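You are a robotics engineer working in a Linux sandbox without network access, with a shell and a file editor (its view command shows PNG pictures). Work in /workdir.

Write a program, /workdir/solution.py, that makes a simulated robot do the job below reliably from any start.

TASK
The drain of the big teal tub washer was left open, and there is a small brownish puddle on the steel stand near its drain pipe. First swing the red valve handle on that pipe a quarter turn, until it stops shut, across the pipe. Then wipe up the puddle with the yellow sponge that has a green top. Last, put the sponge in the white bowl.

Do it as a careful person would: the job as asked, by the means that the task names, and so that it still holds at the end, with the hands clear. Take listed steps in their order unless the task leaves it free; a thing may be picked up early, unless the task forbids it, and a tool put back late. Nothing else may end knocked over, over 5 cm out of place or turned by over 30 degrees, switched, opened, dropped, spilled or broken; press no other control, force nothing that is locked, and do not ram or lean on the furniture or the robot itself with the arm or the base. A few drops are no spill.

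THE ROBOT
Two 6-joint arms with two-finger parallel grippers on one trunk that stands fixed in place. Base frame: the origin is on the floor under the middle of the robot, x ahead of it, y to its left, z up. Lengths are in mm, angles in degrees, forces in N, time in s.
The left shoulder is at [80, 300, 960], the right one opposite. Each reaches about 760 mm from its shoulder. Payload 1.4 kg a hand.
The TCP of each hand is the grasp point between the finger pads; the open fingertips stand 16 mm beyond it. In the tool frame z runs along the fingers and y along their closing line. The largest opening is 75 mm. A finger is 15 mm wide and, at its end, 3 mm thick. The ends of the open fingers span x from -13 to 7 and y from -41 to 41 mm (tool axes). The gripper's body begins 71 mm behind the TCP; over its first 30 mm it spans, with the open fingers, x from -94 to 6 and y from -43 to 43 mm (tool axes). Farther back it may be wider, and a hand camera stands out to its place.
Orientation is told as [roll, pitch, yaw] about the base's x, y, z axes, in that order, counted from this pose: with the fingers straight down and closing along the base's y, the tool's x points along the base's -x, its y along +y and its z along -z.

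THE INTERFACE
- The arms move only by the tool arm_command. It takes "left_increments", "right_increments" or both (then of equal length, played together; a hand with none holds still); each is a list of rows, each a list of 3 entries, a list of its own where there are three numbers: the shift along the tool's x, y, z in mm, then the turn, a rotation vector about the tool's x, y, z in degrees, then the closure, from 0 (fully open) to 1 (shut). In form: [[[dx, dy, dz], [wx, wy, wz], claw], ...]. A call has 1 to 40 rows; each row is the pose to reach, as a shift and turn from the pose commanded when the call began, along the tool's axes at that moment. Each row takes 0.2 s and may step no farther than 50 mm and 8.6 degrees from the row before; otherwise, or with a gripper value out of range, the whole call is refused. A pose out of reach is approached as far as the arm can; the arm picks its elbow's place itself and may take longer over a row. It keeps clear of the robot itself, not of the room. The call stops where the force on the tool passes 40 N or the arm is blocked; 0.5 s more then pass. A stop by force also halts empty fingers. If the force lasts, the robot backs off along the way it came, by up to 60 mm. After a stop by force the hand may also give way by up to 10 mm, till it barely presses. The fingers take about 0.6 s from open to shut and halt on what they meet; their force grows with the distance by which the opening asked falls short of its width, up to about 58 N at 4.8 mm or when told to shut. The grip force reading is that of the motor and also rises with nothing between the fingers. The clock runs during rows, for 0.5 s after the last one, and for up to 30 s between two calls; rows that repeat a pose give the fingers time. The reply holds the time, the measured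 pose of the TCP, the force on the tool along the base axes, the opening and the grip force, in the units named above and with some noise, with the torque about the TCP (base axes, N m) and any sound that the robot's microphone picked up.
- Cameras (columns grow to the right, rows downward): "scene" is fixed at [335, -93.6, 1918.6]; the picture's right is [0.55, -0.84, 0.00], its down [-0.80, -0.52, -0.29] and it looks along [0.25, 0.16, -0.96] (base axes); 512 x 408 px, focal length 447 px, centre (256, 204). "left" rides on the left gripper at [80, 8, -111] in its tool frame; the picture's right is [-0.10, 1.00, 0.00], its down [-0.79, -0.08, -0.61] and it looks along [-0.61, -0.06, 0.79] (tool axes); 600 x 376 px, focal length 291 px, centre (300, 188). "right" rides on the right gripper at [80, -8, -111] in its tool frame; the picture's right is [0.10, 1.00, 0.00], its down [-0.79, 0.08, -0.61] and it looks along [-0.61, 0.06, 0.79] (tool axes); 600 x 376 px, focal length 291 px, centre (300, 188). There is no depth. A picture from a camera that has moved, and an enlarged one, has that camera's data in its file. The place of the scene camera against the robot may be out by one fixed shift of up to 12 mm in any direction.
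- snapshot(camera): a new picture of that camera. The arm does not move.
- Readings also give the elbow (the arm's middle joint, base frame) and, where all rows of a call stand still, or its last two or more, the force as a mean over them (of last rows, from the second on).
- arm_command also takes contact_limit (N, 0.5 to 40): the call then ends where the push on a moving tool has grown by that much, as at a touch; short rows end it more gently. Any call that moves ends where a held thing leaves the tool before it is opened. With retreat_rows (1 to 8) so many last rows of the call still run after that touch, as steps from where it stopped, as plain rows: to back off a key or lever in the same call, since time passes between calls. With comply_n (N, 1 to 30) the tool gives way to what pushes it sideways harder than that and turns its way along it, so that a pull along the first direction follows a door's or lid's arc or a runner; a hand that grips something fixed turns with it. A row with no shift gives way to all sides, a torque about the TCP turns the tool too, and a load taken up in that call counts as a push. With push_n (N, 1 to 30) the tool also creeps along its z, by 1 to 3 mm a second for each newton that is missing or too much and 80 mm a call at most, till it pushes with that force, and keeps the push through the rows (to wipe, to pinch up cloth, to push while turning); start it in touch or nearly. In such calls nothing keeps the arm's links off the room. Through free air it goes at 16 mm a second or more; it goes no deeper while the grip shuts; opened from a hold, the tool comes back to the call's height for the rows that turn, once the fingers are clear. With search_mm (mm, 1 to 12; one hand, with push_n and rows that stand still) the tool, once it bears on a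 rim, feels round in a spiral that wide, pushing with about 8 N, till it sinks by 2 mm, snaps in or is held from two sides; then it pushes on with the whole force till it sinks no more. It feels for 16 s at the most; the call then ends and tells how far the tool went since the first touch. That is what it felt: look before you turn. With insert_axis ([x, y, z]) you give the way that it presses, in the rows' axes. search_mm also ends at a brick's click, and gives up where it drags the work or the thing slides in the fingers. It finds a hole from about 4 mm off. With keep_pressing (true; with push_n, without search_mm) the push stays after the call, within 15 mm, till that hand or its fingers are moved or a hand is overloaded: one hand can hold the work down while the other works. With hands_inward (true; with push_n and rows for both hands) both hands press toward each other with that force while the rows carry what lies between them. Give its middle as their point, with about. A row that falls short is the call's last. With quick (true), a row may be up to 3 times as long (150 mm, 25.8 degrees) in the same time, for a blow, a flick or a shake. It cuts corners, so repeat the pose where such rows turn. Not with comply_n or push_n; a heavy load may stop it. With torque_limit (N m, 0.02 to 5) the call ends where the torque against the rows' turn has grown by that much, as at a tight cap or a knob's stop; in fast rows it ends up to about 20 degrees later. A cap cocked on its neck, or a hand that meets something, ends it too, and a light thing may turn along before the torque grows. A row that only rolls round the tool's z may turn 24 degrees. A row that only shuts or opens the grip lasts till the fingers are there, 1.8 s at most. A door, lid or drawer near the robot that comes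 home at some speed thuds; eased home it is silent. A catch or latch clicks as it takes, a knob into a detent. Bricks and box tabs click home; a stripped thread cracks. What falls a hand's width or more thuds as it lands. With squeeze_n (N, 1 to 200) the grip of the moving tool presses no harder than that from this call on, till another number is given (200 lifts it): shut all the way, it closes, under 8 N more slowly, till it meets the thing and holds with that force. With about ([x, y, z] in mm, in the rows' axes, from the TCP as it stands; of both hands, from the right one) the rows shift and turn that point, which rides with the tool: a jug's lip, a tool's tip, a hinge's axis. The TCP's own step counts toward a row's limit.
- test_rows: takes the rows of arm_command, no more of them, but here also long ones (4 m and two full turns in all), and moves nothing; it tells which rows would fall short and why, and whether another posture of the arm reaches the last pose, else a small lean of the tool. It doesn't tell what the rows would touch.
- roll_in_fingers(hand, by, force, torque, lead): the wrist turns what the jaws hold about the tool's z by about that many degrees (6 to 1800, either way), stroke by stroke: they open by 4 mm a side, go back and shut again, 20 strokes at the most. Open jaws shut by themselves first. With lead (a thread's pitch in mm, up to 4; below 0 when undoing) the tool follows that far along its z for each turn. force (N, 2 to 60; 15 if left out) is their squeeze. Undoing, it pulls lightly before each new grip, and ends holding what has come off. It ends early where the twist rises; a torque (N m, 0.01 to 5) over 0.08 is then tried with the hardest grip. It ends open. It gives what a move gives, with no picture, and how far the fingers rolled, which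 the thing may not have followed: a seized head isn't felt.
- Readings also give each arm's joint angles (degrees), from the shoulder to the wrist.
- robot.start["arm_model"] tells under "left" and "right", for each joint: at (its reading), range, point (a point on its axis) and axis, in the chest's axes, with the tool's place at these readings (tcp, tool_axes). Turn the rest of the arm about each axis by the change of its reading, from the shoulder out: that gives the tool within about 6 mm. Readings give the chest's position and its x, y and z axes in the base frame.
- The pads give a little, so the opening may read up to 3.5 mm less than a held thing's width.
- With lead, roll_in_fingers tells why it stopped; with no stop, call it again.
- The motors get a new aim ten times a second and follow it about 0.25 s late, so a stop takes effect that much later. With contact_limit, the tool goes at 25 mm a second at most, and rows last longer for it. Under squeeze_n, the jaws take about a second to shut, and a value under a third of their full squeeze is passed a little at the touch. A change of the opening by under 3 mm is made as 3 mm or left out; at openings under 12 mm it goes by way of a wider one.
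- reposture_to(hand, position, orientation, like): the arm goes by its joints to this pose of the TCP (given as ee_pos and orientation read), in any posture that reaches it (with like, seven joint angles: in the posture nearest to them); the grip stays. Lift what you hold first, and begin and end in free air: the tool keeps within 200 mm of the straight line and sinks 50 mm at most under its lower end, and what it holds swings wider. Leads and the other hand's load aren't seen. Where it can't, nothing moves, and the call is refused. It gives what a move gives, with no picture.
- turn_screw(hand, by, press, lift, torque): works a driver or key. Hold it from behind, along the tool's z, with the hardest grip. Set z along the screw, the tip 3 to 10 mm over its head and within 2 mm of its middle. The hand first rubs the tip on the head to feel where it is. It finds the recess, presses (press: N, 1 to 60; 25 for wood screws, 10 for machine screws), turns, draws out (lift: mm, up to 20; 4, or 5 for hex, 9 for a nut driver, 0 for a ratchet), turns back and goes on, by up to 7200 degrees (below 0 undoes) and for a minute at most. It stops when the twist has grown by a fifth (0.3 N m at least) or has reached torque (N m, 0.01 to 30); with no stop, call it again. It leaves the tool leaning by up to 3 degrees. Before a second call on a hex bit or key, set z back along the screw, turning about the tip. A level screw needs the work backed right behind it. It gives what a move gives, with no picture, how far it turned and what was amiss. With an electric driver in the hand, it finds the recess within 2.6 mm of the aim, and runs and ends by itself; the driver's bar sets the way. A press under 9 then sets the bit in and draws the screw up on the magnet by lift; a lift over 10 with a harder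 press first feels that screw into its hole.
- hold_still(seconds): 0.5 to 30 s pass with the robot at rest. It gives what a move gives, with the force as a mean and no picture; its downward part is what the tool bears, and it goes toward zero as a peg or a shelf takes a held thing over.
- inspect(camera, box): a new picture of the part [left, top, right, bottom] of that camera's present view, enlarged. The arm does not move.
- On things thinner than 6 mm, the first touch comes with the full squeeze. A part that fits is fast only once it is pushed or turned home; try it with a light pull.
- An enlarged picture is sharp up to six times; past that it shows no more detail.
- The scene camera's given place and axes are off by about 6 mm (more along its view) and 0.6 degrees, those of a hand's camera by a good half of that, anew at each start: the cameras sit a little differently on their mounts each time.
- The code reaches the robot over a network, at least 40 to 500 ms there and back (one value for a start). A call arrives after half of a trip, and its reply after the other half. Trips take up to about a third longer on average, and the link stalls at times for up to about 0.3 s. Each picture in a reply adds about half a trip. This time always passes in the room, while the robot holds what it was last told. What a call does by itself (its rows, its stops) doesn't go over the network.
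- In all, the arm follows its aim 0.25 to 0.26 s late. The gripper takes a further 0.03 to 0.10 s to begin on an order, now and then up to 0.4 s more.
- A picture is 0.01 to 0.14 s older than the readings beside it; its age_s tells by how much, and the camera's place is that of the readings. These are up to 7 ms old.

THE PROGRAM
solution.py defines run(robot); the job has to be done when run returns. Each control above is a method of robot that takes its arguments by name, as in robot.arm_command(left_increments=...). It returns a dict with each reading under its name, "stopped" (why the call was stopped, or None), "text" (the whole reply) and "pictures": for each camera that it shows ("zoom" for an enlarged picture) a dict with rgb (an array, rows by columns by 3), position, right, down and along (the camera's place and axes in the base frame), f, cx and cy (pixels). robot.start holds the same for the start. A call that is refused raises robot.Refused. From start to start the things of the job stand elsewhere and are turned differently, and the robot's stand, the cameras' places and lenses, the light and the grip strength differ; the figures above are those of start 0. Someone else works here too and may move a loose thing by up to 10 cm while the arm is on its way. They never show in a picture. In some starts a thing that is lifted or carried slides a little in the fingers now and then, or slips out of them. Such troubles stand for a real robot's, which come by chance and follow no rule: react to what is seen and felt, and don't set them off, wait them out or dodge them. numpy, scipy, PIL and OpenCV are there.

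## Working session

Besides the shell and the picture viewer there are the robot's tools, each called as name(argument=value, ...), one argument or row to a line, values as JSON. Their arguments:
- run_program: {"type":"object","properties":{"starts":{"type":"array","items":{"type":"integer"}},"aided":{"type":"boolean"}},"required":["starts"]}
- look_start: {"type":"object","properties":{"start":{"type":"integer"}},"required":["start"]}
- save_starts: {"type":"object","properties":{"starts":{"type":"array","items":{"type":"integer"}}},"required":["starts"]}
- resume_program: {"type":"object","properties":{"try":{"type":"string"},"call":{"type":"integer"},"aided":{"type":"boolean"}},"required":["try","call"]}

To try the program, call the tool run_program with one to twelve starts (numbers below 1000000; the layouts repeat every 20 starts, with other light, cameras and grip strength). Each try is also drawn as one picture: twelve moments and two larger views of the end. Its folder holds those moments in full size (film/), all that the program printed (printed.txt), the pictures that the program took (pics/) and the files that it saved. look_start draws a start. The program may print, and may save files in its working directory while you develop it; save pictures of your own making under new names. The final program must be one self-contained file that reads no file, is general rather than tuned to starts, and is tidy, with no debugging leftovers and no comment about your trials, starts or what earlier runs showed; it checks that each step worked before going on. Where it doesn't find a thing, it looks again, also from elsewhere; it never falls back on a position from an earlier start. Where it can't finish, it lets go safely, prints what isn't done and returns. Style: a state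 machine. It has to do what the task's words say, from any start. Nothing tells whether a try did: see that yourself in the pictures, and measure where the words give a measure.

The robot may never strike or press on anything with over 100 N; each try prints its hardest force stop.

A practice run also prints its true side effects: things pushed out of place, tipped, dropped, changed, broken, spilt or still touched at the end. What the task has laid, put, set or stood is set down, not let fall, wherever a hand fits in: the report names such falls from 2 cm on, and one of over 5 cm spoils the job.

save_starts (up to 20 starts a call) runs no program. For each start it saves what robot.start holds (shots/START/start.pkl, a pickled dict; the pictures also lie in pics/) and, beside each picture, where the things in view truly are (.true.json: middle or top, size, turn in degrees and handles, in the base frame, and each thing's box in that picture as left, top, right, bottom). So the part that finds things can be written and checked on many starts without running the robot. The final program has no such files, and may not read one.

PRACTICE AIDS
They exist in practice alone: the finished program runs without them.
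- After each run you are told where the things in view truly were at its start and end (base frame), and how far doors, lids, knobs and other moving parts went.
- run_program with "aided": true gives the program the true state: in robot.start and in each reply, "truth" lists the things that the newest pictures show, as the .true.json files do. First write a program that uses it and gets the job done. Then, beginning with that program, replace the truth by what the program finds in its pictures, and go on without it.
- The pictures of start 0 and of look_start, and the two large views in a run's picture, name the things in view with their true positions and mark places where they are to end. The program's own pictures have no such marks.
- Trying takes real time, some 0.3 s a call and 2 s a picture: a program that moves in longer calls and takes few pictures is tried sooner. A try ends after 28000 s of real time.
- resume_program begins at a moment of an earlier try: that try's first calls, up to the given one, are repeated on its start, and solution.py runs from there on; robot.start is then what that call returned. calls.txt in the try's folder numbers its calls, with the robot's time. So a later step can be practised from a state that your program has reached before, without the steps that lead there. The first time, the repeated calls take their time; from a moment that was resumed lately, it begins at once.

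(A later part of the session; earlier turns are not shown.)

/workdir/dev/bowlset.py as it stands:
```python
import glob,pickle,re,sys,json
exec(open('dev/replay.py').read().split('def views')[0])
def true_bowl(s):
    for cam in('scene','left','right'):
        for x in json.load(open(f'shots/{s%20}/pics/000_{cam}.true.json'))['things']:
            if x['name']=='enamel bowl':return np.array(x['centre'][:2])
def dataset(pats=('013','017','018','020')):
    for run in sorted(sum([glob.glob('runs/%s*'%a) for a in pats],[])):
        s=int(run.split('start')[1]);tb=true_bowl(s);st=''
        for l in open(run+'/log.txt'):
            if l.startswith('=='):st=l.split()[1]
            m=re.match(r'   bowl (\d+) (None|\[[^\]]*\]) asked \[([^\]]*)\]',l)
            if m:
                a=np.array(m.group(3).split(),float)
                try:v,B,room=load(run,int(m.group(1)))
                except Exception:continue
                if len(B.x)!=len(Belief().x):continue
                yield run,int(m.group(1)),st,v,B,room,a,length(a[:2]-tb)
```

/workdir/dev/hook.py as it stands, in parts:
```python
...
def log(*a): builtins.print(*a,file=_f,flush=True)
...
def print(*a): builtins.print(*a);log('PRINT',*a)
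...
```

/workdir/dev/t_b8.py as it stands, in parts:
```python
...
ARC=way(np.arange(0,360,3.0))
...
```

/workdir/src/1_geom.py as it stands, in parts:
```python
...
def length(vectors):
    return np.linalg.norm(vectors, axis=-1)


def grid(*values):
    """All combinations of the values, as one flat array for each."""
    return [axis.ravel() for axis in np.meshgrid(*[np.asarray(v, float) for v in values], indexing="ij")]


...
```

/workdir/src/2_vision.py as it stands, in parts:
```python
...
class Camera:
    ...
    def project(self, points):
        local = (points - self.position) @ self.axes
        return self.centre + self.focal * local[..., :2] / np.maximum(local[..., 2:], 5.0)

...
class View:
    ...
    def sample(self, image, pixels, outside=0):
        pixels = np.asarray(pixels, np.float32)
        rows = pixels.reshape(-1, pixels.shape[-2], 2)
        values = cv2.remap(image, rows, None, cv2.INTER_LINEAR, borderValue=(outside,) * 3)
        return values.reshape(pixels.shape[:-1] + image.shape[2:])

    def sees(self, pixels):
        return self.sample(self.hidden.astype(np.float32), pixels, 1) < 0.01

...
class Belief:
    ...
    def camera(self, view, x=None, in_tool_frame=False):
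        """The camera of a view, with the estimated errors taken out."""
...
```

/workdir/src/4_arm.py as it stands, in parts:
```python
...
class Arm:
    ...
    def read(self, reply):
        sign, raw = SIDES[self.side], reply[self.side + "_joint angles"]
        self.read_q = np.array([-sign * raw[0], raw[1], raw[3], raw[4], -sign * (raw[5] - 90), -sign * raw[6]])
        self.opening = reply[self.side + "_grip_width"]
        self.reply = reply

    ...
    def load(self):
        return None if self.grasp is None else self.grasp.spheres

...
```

View /tmp/m.png

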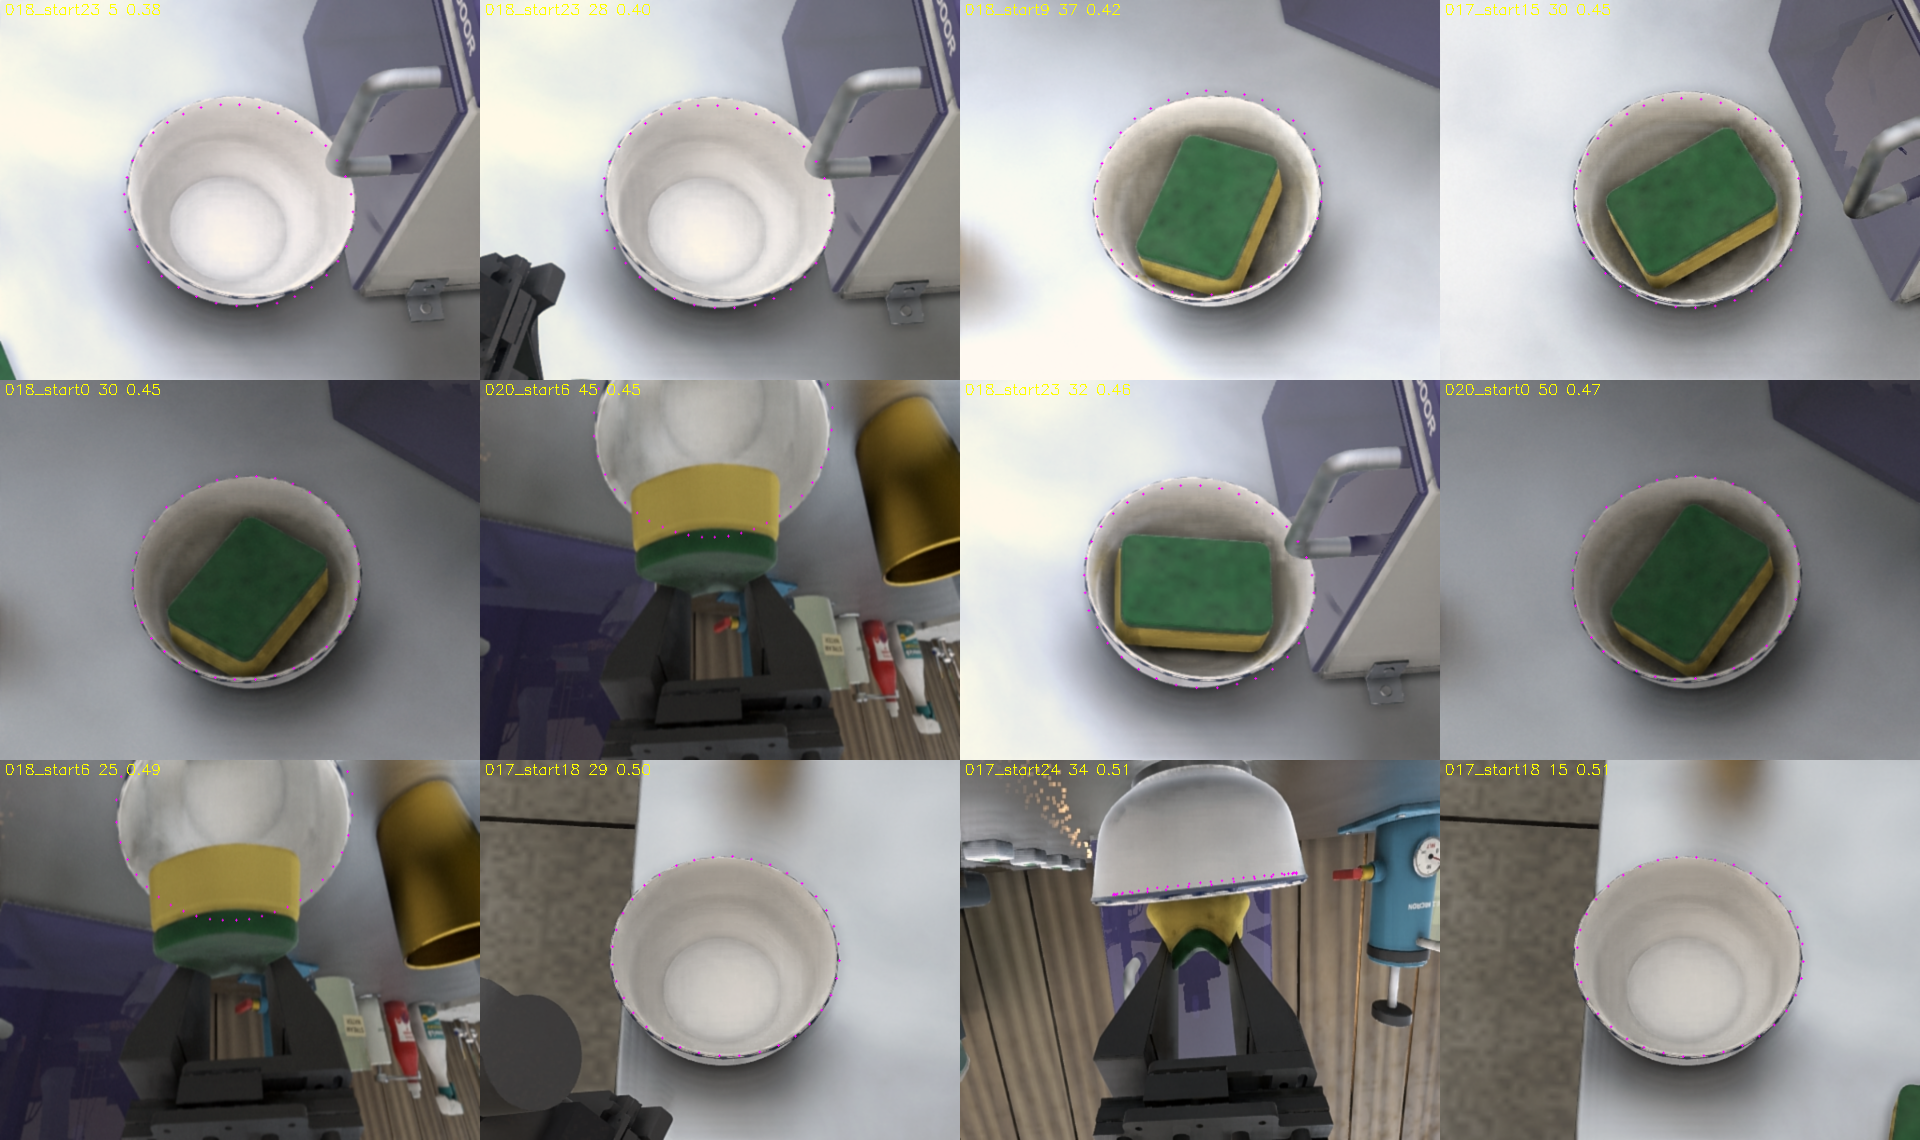

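```bash
cd /workdir && cat > dev/t_b11.py <<'E'
exec(open('dev/t_b8.py').read().split("if __name__")[0])
def scores(B,v,centres,reach,R=71.5,s0=.015,edge=.4,span=5,power=1,inner=1,ch=0):
    cam=B.camera(v);scale=cam.focal/length(centres.mean(0)-cam.position);step=max(1.2,reach*scale)
    grey=cv2.GaussianBlur(np.log((v.rgb[...,0] if ch==0 else v.rgb.mean(2))+10),(0,0),.4*step)
    px=cam.project(centres[:,None]+R*ARC).astype(np.float32);t=np.roll(px,-1,1)-np.roll(px,1,1);n=t[...,::-1]*[1,-1]/(length(t)[...,None]+1e-9)*step
    raw=[v.sample(grey,px+k*n).reshape(len(px),-1,span) for k in(-1,0,1)]
    a,b,c=[r.mean(2) for r in raw]
    rough=np.minimum(raw[0].std(2),raw[2].std(2))
    shown=v.sees(px).reshape(len(px),-1,span).all(2)
    s=np.maximum((a+c)/2-b,0)+edge*abs(a-c)/2
    e=s/(s+s0+inner*rough)
    m=(e*shown).sum(1)/np.maximum(shown.sum(1),1)
    sd=np.sqrt((((e-m[:,None])**2)*shown).sum(1)/np.maximum(shown.sum(1),1))
    return (m-power*sd)*np.minimum(1,shown.mean(1)/.25),shown.mean(1)
def spot(B,v,a,fine=2.5,**k):
    for half,step,reach in((30,3.,5),(10,.8,fine)):
        x,y=grid(*[np.arange(-half,half+.1,step)]*2);c=np.c_[a[0]+x,a[1]+y,0*x+B.top+56]
        s,sh=scores(B,v,c,reach,**k);a=c[s.argmax()]
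    return a,s.max(),sh[s.argmax()]
V=[(load(run,n),run,n,st,a,d) for run,n,st,a,d in D]
for k in(dict(),dict(ch=1),dict(fine=2),dict(edge=.2),dict(R=71),dict(R=72),dict(power=0.5)):
    R=[]
    for (v,B,room),run,n,st,a,d in V:
        c,s,sh=spot(B,v,a,**k);R.append((v.source=='scene',st=='PUT_IN_BOWL',d<35,s,sh,length(c-a),run,n))
    print(k)
    for sc in(True,False):
        for hov in(False,True):
            out=''
            for pos in(True,False):
                r=sorted([x[3:] for x in R if x[:3]==(sc,hov,pos)],reverse=not pos)
                if r:out+=' %s med %.2f: '%('pos' if pos else '| neg',np.median([x[0] for x in r]))+' '.join('%.2f(%.1f,%.0f)'%x[:3] for x in r[:5 if pos else 3])
            print('  scene' if sc else '  hand ','hover' if hov else '     ',out)
E
time python dev/t_b11.py
```

```text
{}
  scene        pos med 0.74: 0.43(1.0,9) 0.45(1.0,9) 0.47(1.0,2) 0.50(1.0,3) 0.50(1.0,2) | neg med 0.11: 0.42(0.2,2) 0.22(0.5,25) 0.20(0.4,2)
  scene hover  pos med 0.79: 0.42(0.1,1) 0.43(0.1,2) 0.66(0.3,0) 0.67(0.5,1) 0.68(0.2,1) | neg med 0.27: 0.28(0.2,23) 0.28(0.4,23) 0.26(0.2,25)
  hand         pos med 0.79: 0.71(0.8,5) 0.78(0.7,5) 0.80(0.8,2) 0.81(0.6,12) | neg med 0.18: 0.46(0.3,37) 0.32(0.8,3) 0.21(0.5,5)
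  hand  hover  pos med 0.80: 0.48(1.0,12) 0.48(0.5,12) 0.51(0.3,4) 0.54(0.2,6) 0.55(0.3,4) | neg med 0.21: 0.27(0.4,5) 0.23(0.4,41) 0.20(0.2,32)
{'ch': 1}
  scene        pos med 0.72: 0.45(1.0,7) 0.45(1.0,9) 0.47(1.0,2) 0.48(1.0,2) 0.48(1.0,3) | neg med 0.11: 0.42(0.2,2) 0.20(0.4,1) 0.20(0.5,22)
  scene hover  pos med 0.78: 0.40(0.1,3) 0.42(0.1,2) 0.62(0.5,1) 0.67(0.5,1) 0.67(0.5,0) | neg med 0.27: 0.28(0.2,23) 0.28(0.4,23) 0.27(0.2,25)
  hand         pos med 0.76: 0.60(0.7,4) 0.72(0.8,5) 0.80(0.6,12) 0.81(0.8,2) | neg med 0.15: 0.47(0.3,37) 0.26(0.9,32) 0.19(0.5,4)
  hand  hover  pos med 0.79: 0.37(0.4,6) 0.47(0.3,3) 0.47(0.5,9) 0.57(0.2,7) 0.60(1.0,3) | neg med 0.22: 0.24(0.4,5) 0.23(0.2,32) 0.21(0.4,40)
{'fine': 2}
  scene        pos med 0.75: 0.40(1.0,3) 0.41(1.0,8) 0.46(1.0,3) 0.49(1.0,2) 0.52(1.0,2) | neg med 0.09: 0.37(0.2,7) 0.18(0.4,2) 0.18(0.5,25)
  scene hover  pos med 0.79: 0.39(0.1,1) 0.43(0.1,2) 0.64(0.5,0) 0.64(0.3,0) 0.69(0.2,1) | neg med 0.23: 0.26(0.2,22) 0.23(0.4,23) 0.23(0.2,25)
  hand         pos med 0.77: 0.72(0.8,5) 0.76(0.7,5) 0.77(0.8,2) 0.77(0.6,12) | neg med 0.15: 0.46(0.3,37) 0.28(0.8,2) 0.18(0.5,5)
  hand  hover  pos med 0.78: 0.46(0.5,12) 0.47(1.0,15) 0.48(0.3,5) 0.49(0.3,3) 0.52(0.2,6) | neg med 0.17: 0.23(0.4,5) 0.18(0.2,42) 0.16(0.4,40)
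{'edge': 0.2}
  scene        pos med 0.68: 0.31(1.0,6) 0.33(1.0,3) 0.36(1.0,2) 0.36(1.0,3) 0.38(1.0,4) | neg med 0.07: 0.39(0.2,10) 0.14(0.4,2) 0.13(0.5,25)
  scene hover  pos med 0.74: 0.41(0.1,1) 0.42(0.1,2) 0.57(0.5,1) 0.61(0.5,1) 0.61(0.5,1) | neg med 0.18: 0.19(0.2,25) 0.18(0.4,23) 0.17(0.2,23)
  hand         pos med 0.68: 0.51(0.7,5) 0.62(0.8,5) 0.74(0.7,13) 0.75(0.8,2) | neg med 0.12: 0.34(0.5,5) 0.22(0.8,6) 0.14(0.6,9)
  hand  hover  pos med 0.73: 0.30(0.4,11) 0.35(0.3,5) 0.36(0.5,12) 0.39(1.0,12) 0.41(0.2,6) | neg med 0.13: 0.18(0.4,40) 0.13(0.2,34) 0.13(0.2,32)
{'R': 71}
  scene        pos med 0.69: 0.42(1.0,4) 0.42(1.0,9) 0.45(1.0,10) 0.45(1.0,4) 0.45(1.0,2) | neg med 0.11: 0.42(0.2,1) 0.22(0.5,25) 0.19(0.3,3)
  scene hover  pos med 0.76: 0.43(0.1,2) 0.46(0.2,3) 0.51(0.3,5) 0.51(0.2,4) 0.65(0.5,2) | neg med 0.26: 0.28(0.2,24) 0.27(0.4,23) 0.26(0.2,25)
  hand         pos med 0.79: 0.71(0.8,5) 0.77(0.7,5) 0.80(0.6,12) 0.81(0.8,3) | neg med 0.17: 0.46(0.3,37) 0.32(0.8,2) 0.21(0.6,8)
  hand  hover  pos med 0.79: 0.46(0.3,1) 0.48(0.3,5) 0.48(0.5,11) 0.51(1.0,12) 0.51(0.2,14) | neg med 0.19: 0.23(0.4,40) 0.20(0.2,31) 0.19(0.2,16)
{'R': 72}
  scene        pos med 0.76: 0.39(1.0,30) 0.43(1.0,8) 0.48(1.0,2) 0.54(1.0,2) 0.54(1.0,3) | neg med 0.11: 0.41(0.2,3) 0.22(0.5,25) 0.19(0.4,3)
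  scene hover  pos med 0.77: 0.43(0.1,0) 0.43(0.1,0) 0.71(0.5,0) 0.72(0.5,1) 0.72(0.2,1) | neg med 0.27: 0.28(0.2,22) 0.27(0.4,23) 0.26(0.2,25)
  hand         pos med 0.76: 0.56(0.7,5) 0.71(0.7,5) 0.80(0.6,13) 0.80(0.8,1) | neg med 0.17: 0.47(0.3,38) 0.32(0.8,3) 0.18(0.5,39)
  hand  hover  pos med 0.82: 0.48(0.5,14) 0.53(1.0,11) 0.58(1.0,4) 0.58(0.3,5) 0.59(0.2,7) | neg med 0.22: 0.25(0.4,4) 0.22(0.4,41) 0.22(0.2,31)
{'power': 0.5}
  scene        pos med 0.78: 0.52(1.0,9) 0.54(1.0,9) 0.57(1.0,2) 0.57(1.0,2) 0.58(1.0,3) | neg med 0.21: 0.51(0.2,3) 0.34(0.4,7) 0.33(0.4,1)
  scene hover  pos med 0.81: 0.43(0.1,1) 0.44(0.1,2) 0.69(0.3,0) 0.70(0.2,1) 0.72(0.5,0) | neg med 0.29: 0.31(0.4,23) 0.29(0.2,23) 0.29(0.2,29)
  hand         pos med 0.80: 0.68(0.7,4) 0.77(0.8,5) 0.83(0.6,12) 0.83(0.8,2) | neg med 0.23: 0.54(0.3,37) 0.40(0.8,5) 0.28(0.5,41)
  hand  hover  pos med 0.83: 0.57(0.2,6) 0.58(0.3,5) 0.59(0.5,12) 0.59(1.0,12) 0.60(0.3,4) | neg med 0.31: 0.36(0.4,40) 0.32(0.4,5) 0.30(0.2,34)
real	0m35.117s
user	0m31.541s
sys	0m3.588s
```

```bash
cd /workdir && wc -l src/*.py && cat src/1_geom.py src/2_vision.py
```

```text
  203 src/1_geom.py
  290 src/2_vision.py
  201 src/3_find.py
  146 src/4_arm.py
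  245 src/5_plan.py
  446 src/6_job.py
 1531 total
"""Shut the washer's drain valve, wipe up the puddle and put the sponge in the bowl.

A state machine (Job) works through the steps. It keeps one estimate (Belief) of where the things
are and of how far the cameras and joints are off, refines it with every picture, and plans each
move against a model of the arm and of the furniture round the valve. Units: mm, degrees, N.
"""
import collections
import enum

import cv2
import numpy as np
from scipy.spatial.transform import Rotation

UP = np.array([0.0, 0.0, 1.0])


class Trouble(Exception):
    """A step cannot be carried on."""


# ---------------------------------------------------------------- geometry

def turn(axis, degrees):
    """Rotation matrices about the x, y or z axis (0, 1, 2)."""
    angle = np.radians(np.asarray(degrees, float))
    i, j = (axis + 1) % 3, (axis + 2) % 3
    matrix = np.zeros(angle.shape + (3, 3))
    matrix[..., axis, axis] = 1
    matrix[..., i, i] = matrix[..., j, j] = np.cos(angle)
    matrix[..., j, i] = np.sin(angle)
    matrix[..., i, j] = -np.sin(angle)
    return matrix


def from_rotvec(degrees):
    return Rotation.from_rotvec(degrees, degrees=True).as_matrix()


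def to_rotvec(matrix):
    return Rotation.from_matrix(matrix).as_rotvec(degrees=True)


def attitude(heading, tilt, roll=0.0):
    """Tool axes with the fingers tilted from straight down toward the heading, then rolled."""
    return turn(2, heading) @ turn(1, 180 - np.asarray(tilt, float)) @ turn(2, roll)


def way(heading):
    """Level unit vectors with these headings."""
    return turn(2, heading)[..., 0]


def bearing(vector):
    return np.degrees(np.arctan2(vector[..., 1], vector[..., 0]))


def wrap(degrees, period=360):
    return (degrees + period / 2) % period - period / 2


def length(vectors):
    return np.linalg.norm(vectors, axis=-1)


def grid(*values):
    """All combinations of the values, as one flat array for each."""
    return [axis.ravel() for axis in np.meshgrid(*[np.asarray(v, float) for v in values], indexing="ij")]


OUTWARD = way(np.concatenate([quarter + np.linspace(0, 90, 4) for quarter in (0, 90, 180, 270)]))


def slab(x0, x1, half_width, z0, z1, radius):
    """Lower and upper corner points, facing OUTWARD, of a slab whose upright edges are rounded."""
    centres = np.repeat([[x1 - radius, half_width - radius, 0], [x0 + radius, half_width - radius, 0],
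                         [x0 + radius, radius - half_width, 0], [x1 - radius, radius - half_width, 0]], 4, 0)
    ring = centres + radius * OUTWARD
    return np.vstack([ring + z0 * UP, ring + z1 * UP])


def polyline(corners, spacing):
    """Evenly spaced points along a line through the corners."""
    corners = np.asarray(corners, float)
    run = np.r_[0, np.cumsum(length(np.diff(corners[:, :3], axis=0)))]
    marks = np.linspace(0, run[-1], int(np.ceil(run[-1] / spacing)) + 1)
    return np.stack([np.interp(marks, run, column) for column in corners.T], -1)


# ---------------------------------------------------------------- the arms

SIDES = {"left": 1, "right": -1}
JOINT_RANGE = np.array([[-145, 145], [-85, 115], [14, 172], [-86, 86], [-86, 86], [-114, 114]], float)
SHOULDER_OFFSET, UPPER_ARM, FOREARM, FOREARM_OFFSET, WRIST_LINK = 20.0, 264.0, 245.0, 60.0, 74.0
WRIST_TO_TCP = np.array([44.0, 0.0, 166.5])
TUCKED = np.array([-30.0, 125.0, 40.0, 0.0, 0.0])
LOOKOUT = np.array([0.0, 85.0, 75.0, 0.0, 0.0])
SWIVEL, SHOULDER = np.eye(6)[:2]
WIDEST = 75.0
# A finger's end as its own camera sees it; y counts outward from the pad.
FINGER_OUTLINE = np.array([[7, 13, -20], [7, 5, -8], [7, 3.3, 0], [7, 2, 10], [7, 0, 11], [-10, 0, 11],
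                           [-19.5, 0, 0], [-32, 0, -20]])


def arm_root(side):
    return np.array([60.0, 300.0 * SIDES[side], 960.0])


def radius_of(points, side):
    """Level distance from an arm's root."""
    return length((points - arm_root(side))[..., :2])


def chain(side, q):
    """Elbow, wrist, TCP and tool axes for joint angles q."""
    q = np.asarray(q, float)
    axes = turn(2, q[..., 0])
    shoulder = arm_root(side) + axes[..., 0] * SHOULDER_OFFSET
    axes = axes @ turn(1, q[..., 1])
    elbow = shoulder + axes[..., 2] * UPPER_ARM
    axes = axes @ turn(1, q[..., 2])
    wrist = elbow + axes @ [-FOREARM_OFFSET, 0, FOREARM]
    axes = axes @ turn(1, q[..., 3])
    hand = wrist + axes[..., 2] * WRIST_LINK
    axes = axes @ turn(0, q[..., 4]) @ turn(2, q[..., 5])
    return elbow, wrist, hand + axes @ WRIST_TO_TCP, axes


def forward(side, q):
    return chain(side, q)[2:]


def inverse(side, tcp, axes):
    """Joint angles for tool poses, and the reach to spare (below 0: the pose cannot be taken)."""
    hand = tcp - axes @ WRIST_TO_TCP - arm_root(side)
    swing = bearing(hand)
    local = turn(2, -swing) @ axes
    pitch = np.arctan2(local[..., 0, 2], local[..., 2, 2]) % (2 * np.pi)
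    out = length(hand[..., :2]) - SHOULDER_OFFSET - WRIST_LINK * np.sin(pitch)
    up = hand[..., 2] - WRIST_LINK * np.cos(pitch)
    span, forearm = np.hypot(out, up), np.hypot(FOREARM, FOREARM_OFFSET)
    bend = np.arccos(np.clip((span ** 2 - UPPER_ARM ** 2 - forearm ** 2) / (2 * UPPER_ARM * forearm), -1, 1))
    shoulder = np.arctan2(out, up) - np.arctan2(forearm * np.sin(bend), UPPER_ARM + forearm * np.cos(bend))
    elbow = bend + np.arctan2(FOREARM_OFFSET, FOREARM)
    angles = [shoulder, elbow, pitch - shoulder - elbow, -np.arcsin(np.clip(local[..., 1, 2], -1, 1)),
              np.arctan2(local[..., 1, 0], local[..., 1, 1])]
    q = np.stack([swing] + [np.degrees(angle) for angle in angles], -1)
    to_limit = np.minimum(q - JOINT_RANGE[:, 0], JOINT_RANGE[:, 1] - q).min(-1)
    return q, np.minimum(UPPER_ARM + forearm - span, 3 * to_limit)


def shifted(side, q, shift):
    """Joint angles that hold the tool so much to one side or, at the limit of reach, just that much higher."""
    tcp, axes = forward(side, q)
    moved, spare = inverse(side, tcp + shift, axes)
    return moved if spare > 4 else q - SHOULDER * np.degrees(shift[2] / radius_of(tcp, side))


def finger_edges(opening, sign):
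    """The straight outer, straight inner and slanted edges of one finger in the tool frame."""
    outer = np.array([[7, 2.5, 16], [7, 5, 0], [7, 12, -15], [7, 25, -35], [7, 26, -55]], float)
    inner = np.array([[7, 0, 16], [7, 0, -55]], float)
    slanted = np.array([[-5, 0, 16], [-21, 0, 0], [-43, 0, -24], [-65, 0, -40], [-92, 0, -46]], float)
    return [(edge + [0, opening / 2, 0]) * [1, sign, 1] for edge in (outer, inner, slanted)]


def hand_spheres(opening):
    """Spheres (x, y, z, radius) that cover the hand, in the tool frame."""
    points = []
    for sign in (1, -1):
        outer, _, slanted = finger_edges(opening, sign)
        back = [[7, sign * (opening / 2 + 26), -45], [-92, sign * (opening / 2 + 26), -50]]
        points += [polyline(outer, 9), polyline(slanted, 14), polyline(back, 25)]
    points += [polyline([[7, -43, z], [7, 43, z], [-92, 43, z], [-92, -43, z], [7, -43, z]], 18) for z in (-52, -76)]
    points = np.vstack(points)
    bulk = [[-44, 0, -95, 30], [-44, 0, -125, 30], [-80, 0, -90, 20], [-44, 0, -165, 48], [84, 0, -117, 17]]
    return np.vstack([np.c_[points, np.zeros(len(points))], bulk, polyline([[-10, 0, -118, 7], [70, 0, -118, 7]], 14)])


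def arm_spheres(side, q, opening, extra=None):
    """Centres (base frame) and radii of spheres that cover the hand, its load and the forearm."""
    elbow, wrist, tcp, axes = chain(side, q)
    spheres = hand_spheres(opening) if extra is None else np.vstack([hand_spheres(opening), extra])
    hand = tcp[..., None, :] + spheres[:, :3] @ np.swapaxes(axes, -1, -2)
    forearm = wrist[..., None, :] + (elbow - wrist)[..., None, :] * np.linspace(0, 1, 6)[:, None]
    return np.concatenate([hand, forearm], -2), np.r_[spheres[:, 3], np.full(6, 45.0)]


# ---------------------------------------------------------------- shapes of the things

# Heights count from the stand's top.
SPONGE = np.array([94.0, 64.0, 32.0])
HANDLE_HEIGHT, HANDLE_TAIL, HANDLE_REACH, HANDLE_HALF = 62.0, 7.5, 44.5, 5.7
SHUT = -90.0
PIPE_HEIGHT, PIPE_RADIUS, PIPE_LENGTH = 32.0, 10.0, 185.0
BOWL_RIM, BOWL_FLOOR, BOWL_HEIGHT = 70.0, 37.0, 56.0
RIM = BOWL_RIM * way(np.arange(0, 360, 5.0))
SHAPES = {
    "red": slab(-HANDLE_TAIL, HANDLE_REACH, HANDLE_HALF, HANDLE_HEIGHT - 5.4, HANDLE_HEIGHT + 5.4, 3),
    "green": slab(-47, 47, 32, 26, 30.5, 8.5),
    "yellow": slab(-47, 47, 32, 0.5, 26, 8.5),
}


# ---------------------------------------------------------------- pictures

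NORMALS = way(np.arange(0, 360, 15))[:, :2]


class Camera:
    """A pinhole camera. The columns of axes are the picture's right, its down and the view."""

    def __init__(self, position, axes, focal, centre):
        self.position, self.axes, self.focal, self.centre = position, axes, focal, centre

    def depth(self, points):
        return (points - self.position) @ self.axes[:, 2]

    def project(self, points):
        local = (points - self.position) @ self.axes
        return self.centre + self.focal * local[..., :2] / np.maximum(local[..., 2:], 5.0)

    def at_height(self, pixels, z):
        """Where the rays through these pixels meet a level plane; far away if they do not."""
        flat = (np.asarray(pixels, float) - self.centre) / self.focal
        rays = flat @ self.axes[:, :2].T + self.axes[:, 2]
        return self.position + rays * ((z - self.position[2]) / np.minimum(rays[..., 2:], -1e-3))


class View:
    """One colour-balanced picture, with the camera data that came with it."""

    def __init__(self, picture, source, gain=None):
        self.source = source
        self.camera = Camera(np.array(picture["position"], float),
                             np.array([picture[k] for k in ("right", "down", "along")], float).T,
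                             picture["f"], np.array([picture["cx"], picture["cy"]]) - 0.5)
        rgb = cv2.GaussianBlur(picture["rgb"].astype(np.float32), (0, 0), 0.6)
        if gain is None:
            # The gripper at the foot of a hand's picture is grey, as is most of the scene.
            cast = np.log((rgb if source == "scene" else rgb[-30:, 200:420]) + 3).reshape(-1, 3)
            gain = np.exp(np.median(cast - cast.mean(1, keepdims=True), 0)).astype(np.float32)
        self.gain, self.rgb = gain, rgb / gain
        self.hidden = np.zeros(rgb.shape[:2], np.uint8)
        self.hidden[[0, -1]] = self.hidden[:, [0, -1]] = 1
        self.q = self.opening = None

    def hide(self, pixels, margin):
        """Mark the convex hull of these pixels as covered by the robot."""
        hull = cv2.convexHull(np.clip(pixels, -5000, 5000).astype(np.int32))
        cv2.fillConvexPoly(self.hidden, hull, 1)
        cv2.polylines(self.hidden, [hull], True, 1, int(2 * margin) + 1)

    def sample(self, image, pixels, outside=0):
        pixels = np.asarray(pixels, np.float32)
        rows = pixels.reshape(-1, pixels.shape[-2], 2)
        values = cv2.remap(image, rows, None, cv2.INTER_LINEAR, borderValue=(outside,) * 3)
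        return values.reshape(pixels.shape[:-1] + image.shape[2:])

    def sees(self, pixels):
        return self.sample(self.hidden.astype(np.float32), pixels, 1) < 0.01

    def colour(self, name):
        """Which pixels surely have this colour, and how strongly each pixel has it."""
        r, g, b = cv2.split(self.rgb)
        warm, pale = np.log((r + 4) / (g + 4)), np.log((g + 4) / (b + 4))
        if name == "red":
            return (warm > 0.4) & (pale < 0.45 * warm) & (r > 45), r - g - np.maximum(g - b, 0)
        if name == "green":
            return (warm < -0.22) & (pale > 0.14) & (pale > -0.42 * warm) & (g > 25), g - r
        if name == "yellow":
            return (abs(warm - 0.08) < 0.2) & (pale > 0.4) & (g > 35), np.minimum(r, g) - b
        return (warm > 0.45 * pale) & (warm < 1.7 * pale) & (pale > 0.11) & (r > 25), r - b

    def patches(self, name, smallest):
        """Outlines (in pixels) of the patches of one colour, traced where it has half its strength."""
        sure, strength = self.colour(name)
        count, labels, stats, _ = cv2.connectedComponentsWithStats(sure.astype(np.uint8))
        outlines, fine = [], 4
        for i in range(1, count):
            left, top, width, height, area = stats[i]
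            if area < smallest:
                continue
            corner = np.maximum([left - 4, top - 4], 0)
            window = np.s_[corner[1]:top + height + 4, corner[0]:left + width + 4]
            core = labels[window] == i
            near = cv2.dilate(core.astype(np.uint8), np.ones((5, 5), np.uint8))
            level = np.median(strength[window][core]) / 2
            inside = cv2.resize(strength[window] * near, None, fx=fine, fy=fine) > level
            contours, _ = cv2.findContours(inside.astype(np.uint8), cv2.RETR_EXTERNAL, cv2.CHAIN_APPROX_NONE)
            if contours:
                outline = max(contours, key=cv2.contourArea)[:, 0]
                outlines.append((outline + 0.5) / fine - 0.5 + corner)
        return outlines

    def edge_evidence(self, lines, blur=0.8, strong=0.03):
        """How well lines of pixels (..., n, 2) lie on edges, 0 to 1 for each point, and which points show."""
        grey = cv2.GaussianBlur(np.log(self.rgb.mean(2) + 10), (0, 0), blur)
        slope = self.sample(np.dstack(np.gradient(grey)[::-1]), lines)
        along = np.gradient(lines, axis=-2)
        along /= length(along)[..., None] + 1e-9
        across = abs(slope[..., 0] * along[..., 1] - slope[..., 1] * along[..., 0])
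        lengthwise = abs((slope * along).sum(-1))
        return np.maximum(across - lengthwise, 0) / (across + strong), self.sees(lines)


def area_of(outline):
    return cv2.contourArea(np.float32(outline[:, :2]))


def extents(pixels):
    """How far a set of pixels reaches along each of NORMALS."""
    return (pixels @ NORMALS.T).max(0)


class Belief:
    """The places of the things together with the errors of cameras and joints (iterated Kalman filter)."""

    PRIORS = {
        "scene": ([0] * 6, [7, 7, 9, 0.5, 0.5, 0.5]),
        "left": ([0, 0.5, 0, 0, 0, 0], [0.7, 0.6, 0.8, 1, 0.8, 4]),
        "right": ([0, 0.5, 0, 0, 0, 0], [0.7, 0.6, 0.8, 1, 0.8, 4]),
        "left mount": ([0] * 6, [3.5, 3, 3.5, 0.35, 0.35, 0.35]),
        "right mount": ([0] * 6, [3.5, 3, 3.5, 0.35, 0.35, 0.35]),
        "top": ([862], [7]),
        "valve": ([0, 0, 0], [50, 50, 20]),
        "sponge": ([0, 0, 0], [50, 50, 20]),
        "puddle": ([0, 0], [50, 50]),
        "bowl": ([0, 0], [50, 50]),
    }
    # The larger part of the joints' errors turns the hand but hardly shifts it: it comes in these patterns.
    JOINT_PATTERNS = np.array([[0, 2.35, -3.85, 5, 0, 0], [1.2, 0, 0, 0, 2.2, 0]])
    JOINT_PLAY = np.array([0.12, 0.12, 0.15, 0.22, 0.22, 0.35])

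    def __init__(self):
        ends = np.cumsum([len(mean) for mean, _ in self.PRIORS.values()])
        self.part = {name: slice(end - len(self.PRIORS[name][0]), end) for name, end in zip(self.PRIORS, ends)}
        self.x, self.cov = np.zeros(ends[-1]), np.zeros((ends[-1], ends[-1]))
        for name in self.PRIORS:
            self.restart(name)
        self.shapes = dict(SHAPES)
        self.sponge_colours = ["green", "yellow"]

    def __getitem__(self, name):
        return self.x[self.part[name]]

    @property
    def top(self):
        return self["top"][0]

    def place(self, name, height=0.0):
        return np.r_[self[name][:2], self.top + height]

    def loosen(self, name, spread):
        part = self.part[name]
        self.cov[part, part] += np.diag(np.square(spread))

    def restart(self, name, rough=None):
        """Forget what was known of one part and begin again, from a rough value if there is one."""
        part, (mean, spread) = self.part[name], self.PRIORS[name]
        self.cov[part], self.cov[:, part] = 0, 0
        self.x[part] = mean if rough is None else rough
        self.loosen(name, spread)
        if name in SIDES:
            self.cov[part, part] += self.JOINT_PATTERNS.T @ self.JOINT_PATTERNS

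    def restart_sponge(self, value, face):
        """Begin again with the sponge, which lies with the face of this colour up."""
        self.restart("sponge", value)
        self.sponge_colours = ["green", "yellow"] if face == "green" else ["yellow"]
        self.shapes["yellow"] = SHAPES["yellow"] + (0 if face == "green" else 5 * UP)

    def camera(self, view, x=None, in_tool_frame=False):
        """The camera of a view, with the estimated errors taken out."""
        x = self.x if x is None else x
        given = view.camera
        if view.source == "scene":
            error = x[self.part["scene"]]
            return Camera(given.position + error[:3], from_rotvec(error[3:]) @ given.axes, given.focal, given.centre)
        error = x[self.part[view.source + " mount"]]
        tcp, axes = forward(view.source, view.q)
        position = (given.position - tcp) @ axes + error[:3]
        facing = from_rotvec(error[3:]) @ axes.T @ given.axes
        if not in_tool_frame:
            tcp, axes = forward(view.source, view.q + x[self.part[view.source]])
            position, facing = tcp + axes @ position, axes @ facing
        return Camera(position, facing, given.focal, given.centre)

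    def corners(self, colour, x=None):
        """Corner points, in the base frame, of the part that has this colour."""
        x = self.x if x is None else x
        state = x[self.part[{"red": "valve", "brown": "puddle"}.get(colour, "sponge")]]
        yaw = state[2] if len(state) > 2 else 0.0
        return self.shapes[colour] @ turn(2, yaw).T + np.r_[state[:2], x[self.part["top"]]]

    def expected(self, view, colour, x=None):
        return self.camera(view, x).project(self.corners(colour, x))

    def plain_sides(self, view, colour):
        """Along which of NORMALS a layer of the sponge ends in a face that is neither hidden nor seen at a glance."""
        camera, corners, pixels = self.camera(view), self.corners(colour), self.expected(view, colour)
        sight = camera.position - corners
        sight /= length(sight)[:, None]
        facing = (sight * np.tile(OUTWARD @ turn(2, -self["sponge"][2]), (2, 1))).sum(1) > 0.25
        if colour == self.sponge_colours[0]:
            facing |= sight[:, 2] > 0.4
        if not facing.any():
            return np.zeros(len(NORMALS), bool)
        return extents(pixels) - extents(pixels[facing]) < 1.5 * camera.focal / camera.depth(corners).mean()

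    def match(self, view, colour, outline):
        """Misfit between a seen outline and the part's shape, as a function of the state."""
        reach = outline @ NORMALS.T
        seen = reach.max(0)
        near_robot = cv2.dilate(view.hidden, np.ones((5, 5), np.uint8)).astype(np.float32)
        cut_off = view.sample(near_robot, outline, 1) > 0
        usable = ~((reach > seen - 0.5) & cut_off[:, None]).any(0)
        if colour in self.sponge_colours:
            usable &= self.plain_sides(view, colour)
        noise, bloat = (1.5, 0.5) if view.source != "scene" else (1.0, 0.7)
        common = 1 - 1 / np.sqrt(1 + usable.sum() * (bloat / noise) ** 2)

        def misfit(x):
            off = (extents(self.expected(view, colour, x)) - seen)[usable]
            return (off - common * off.mean()) / noise
        return misfit if usable.sum() >= 4 else None

    def absorb(self, misfits, tolerance=1.5):
        """Take measurements in, unless they do not fit; tells whether they did."""
        def residual(x):
            return np.concatenate([misfit(x) for misfit in misfits])
        x, prior = self.x.copy(), np.linalg.inv(self.cov)
        for _ in range(10):
            now = residual(x)
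            slope = np.array([residual(x + step) - now for step in 0.02 * np.eye(len(x))]).T / 0.02
            weight = 1 / np.sqrt(1 + now ** 2)
            information = prior + slope.T @ (weight[:, None] * slope)
            step = np.linalg.solve(information, prior @ (self.x - x) - slope.T @ (weight * now))
            x += step
            if abs(step).max() < 0.05:
                break
        surprise = (x - self.x) @ prior @ (x - self.x)
        self.last = (np.abs(residual(x)).mean(), surprise)  # DEV
        if np.abs(residual(x)).mean() > tolerance or surprise > 45:
            return False
        self.x, self.cov = x, np.linalg.inv(information)
        return True

    def nearest_patch(self, view, colour):
        """The outline nearest to the part's expected one, of those that the doubt in the estimate allows."""
        if self.camera(view).depth(self.corners(colour)).min() < 30:
            return None
        expected = self.expected(view, colour)
        doubts = [(self.expected(view, colour, self.x + step) - expected).mean(0) for step in np.linalg.cholesky(self.cov).T]
        within = 30 + 3 * np.linalg.norm(doubts)
        size = area_of(cv2.convexHull(np.float32(expected))[:, 0])
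        outlines = view.patches(colour, max(12, size * (0.04 if colour == "yellow" else 0.12)))
        gaps = [length(outline.mean(0) - expected.mean(0)) for outline in outlines]
        found = [(gap, i) for i, gap in enumerate(gaps)
                 if gap < within + 0.6 * np.sqrt(size) and area_of(outlines[i]) < 2.2 * size]
        return outlines[min(found)[1]] if found else None

    def observe(self, view, *colours):
        """Refine the estimate with one thing in a view; tells whether it is there as expected."""
        outlines = {colour: self.nearest_patch(view, colour) for colour in colours}
        misfits = [self.match(view, colour, outline) for colour, outline in outlines.items() if outline is not None]
        misfits = [misfit for misfit in misfits if misfit]
        return (len(misfits) > 1 and self.absorb(misfits)) or any(self.absorb([misfit]) for misfit in misfits)

    def observe_bowl(self, view, centre):
        """Take in the middle of the bowl's rim as it was found in a view."""
        pixel = self.camera(view).project(centre)
        noise = 1.5 * view.camera.focal / view.camera.depth(centre)

        def misfit(x):
            middle = np.r_[x[self.part["bowl"]], x[self.part["top"]] + BOWL_HEIGHT]
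            return (self.camera(view, x).project(middle) - pixel) / noise
        self.restart("bowl", centre[:2])
        return self.absorb([misfit])

    def fit_fingers(self, views):
        """Find how a hand's camera sits from where the open fingers show in its pictures."""
        view, misfits = views[0], []
        shifts = np.stack(grid(np.arange(-14, 14.1, 0.5), np.arange(-14, 14.1, 0.5)), -1)
        for sign in (1, -1):
            edge = (polyline(FINGER_OUTLINE, 1.5) + [0, view.opening / 2, 0]) * [1, sign, 1]
            pixels = self.camera(view, in_tool_frame=True).project(edge)
            score = sum(other.edge_evidence(pixels + shifts[:, None], 0.5, 0.25)[0].mean(1) for other in views)
            middle = edge[edge[:, 2] > -5].mean(0)
            seen = self.camera(view, in_tool_frame=True).project(middle) + shifts[score.argmax()]
            misfits.append(lambda x, middle=middle, seen=seen: self.camera(view, x, True).project(middle) - seen)
        return self.absorb(misfits)
```

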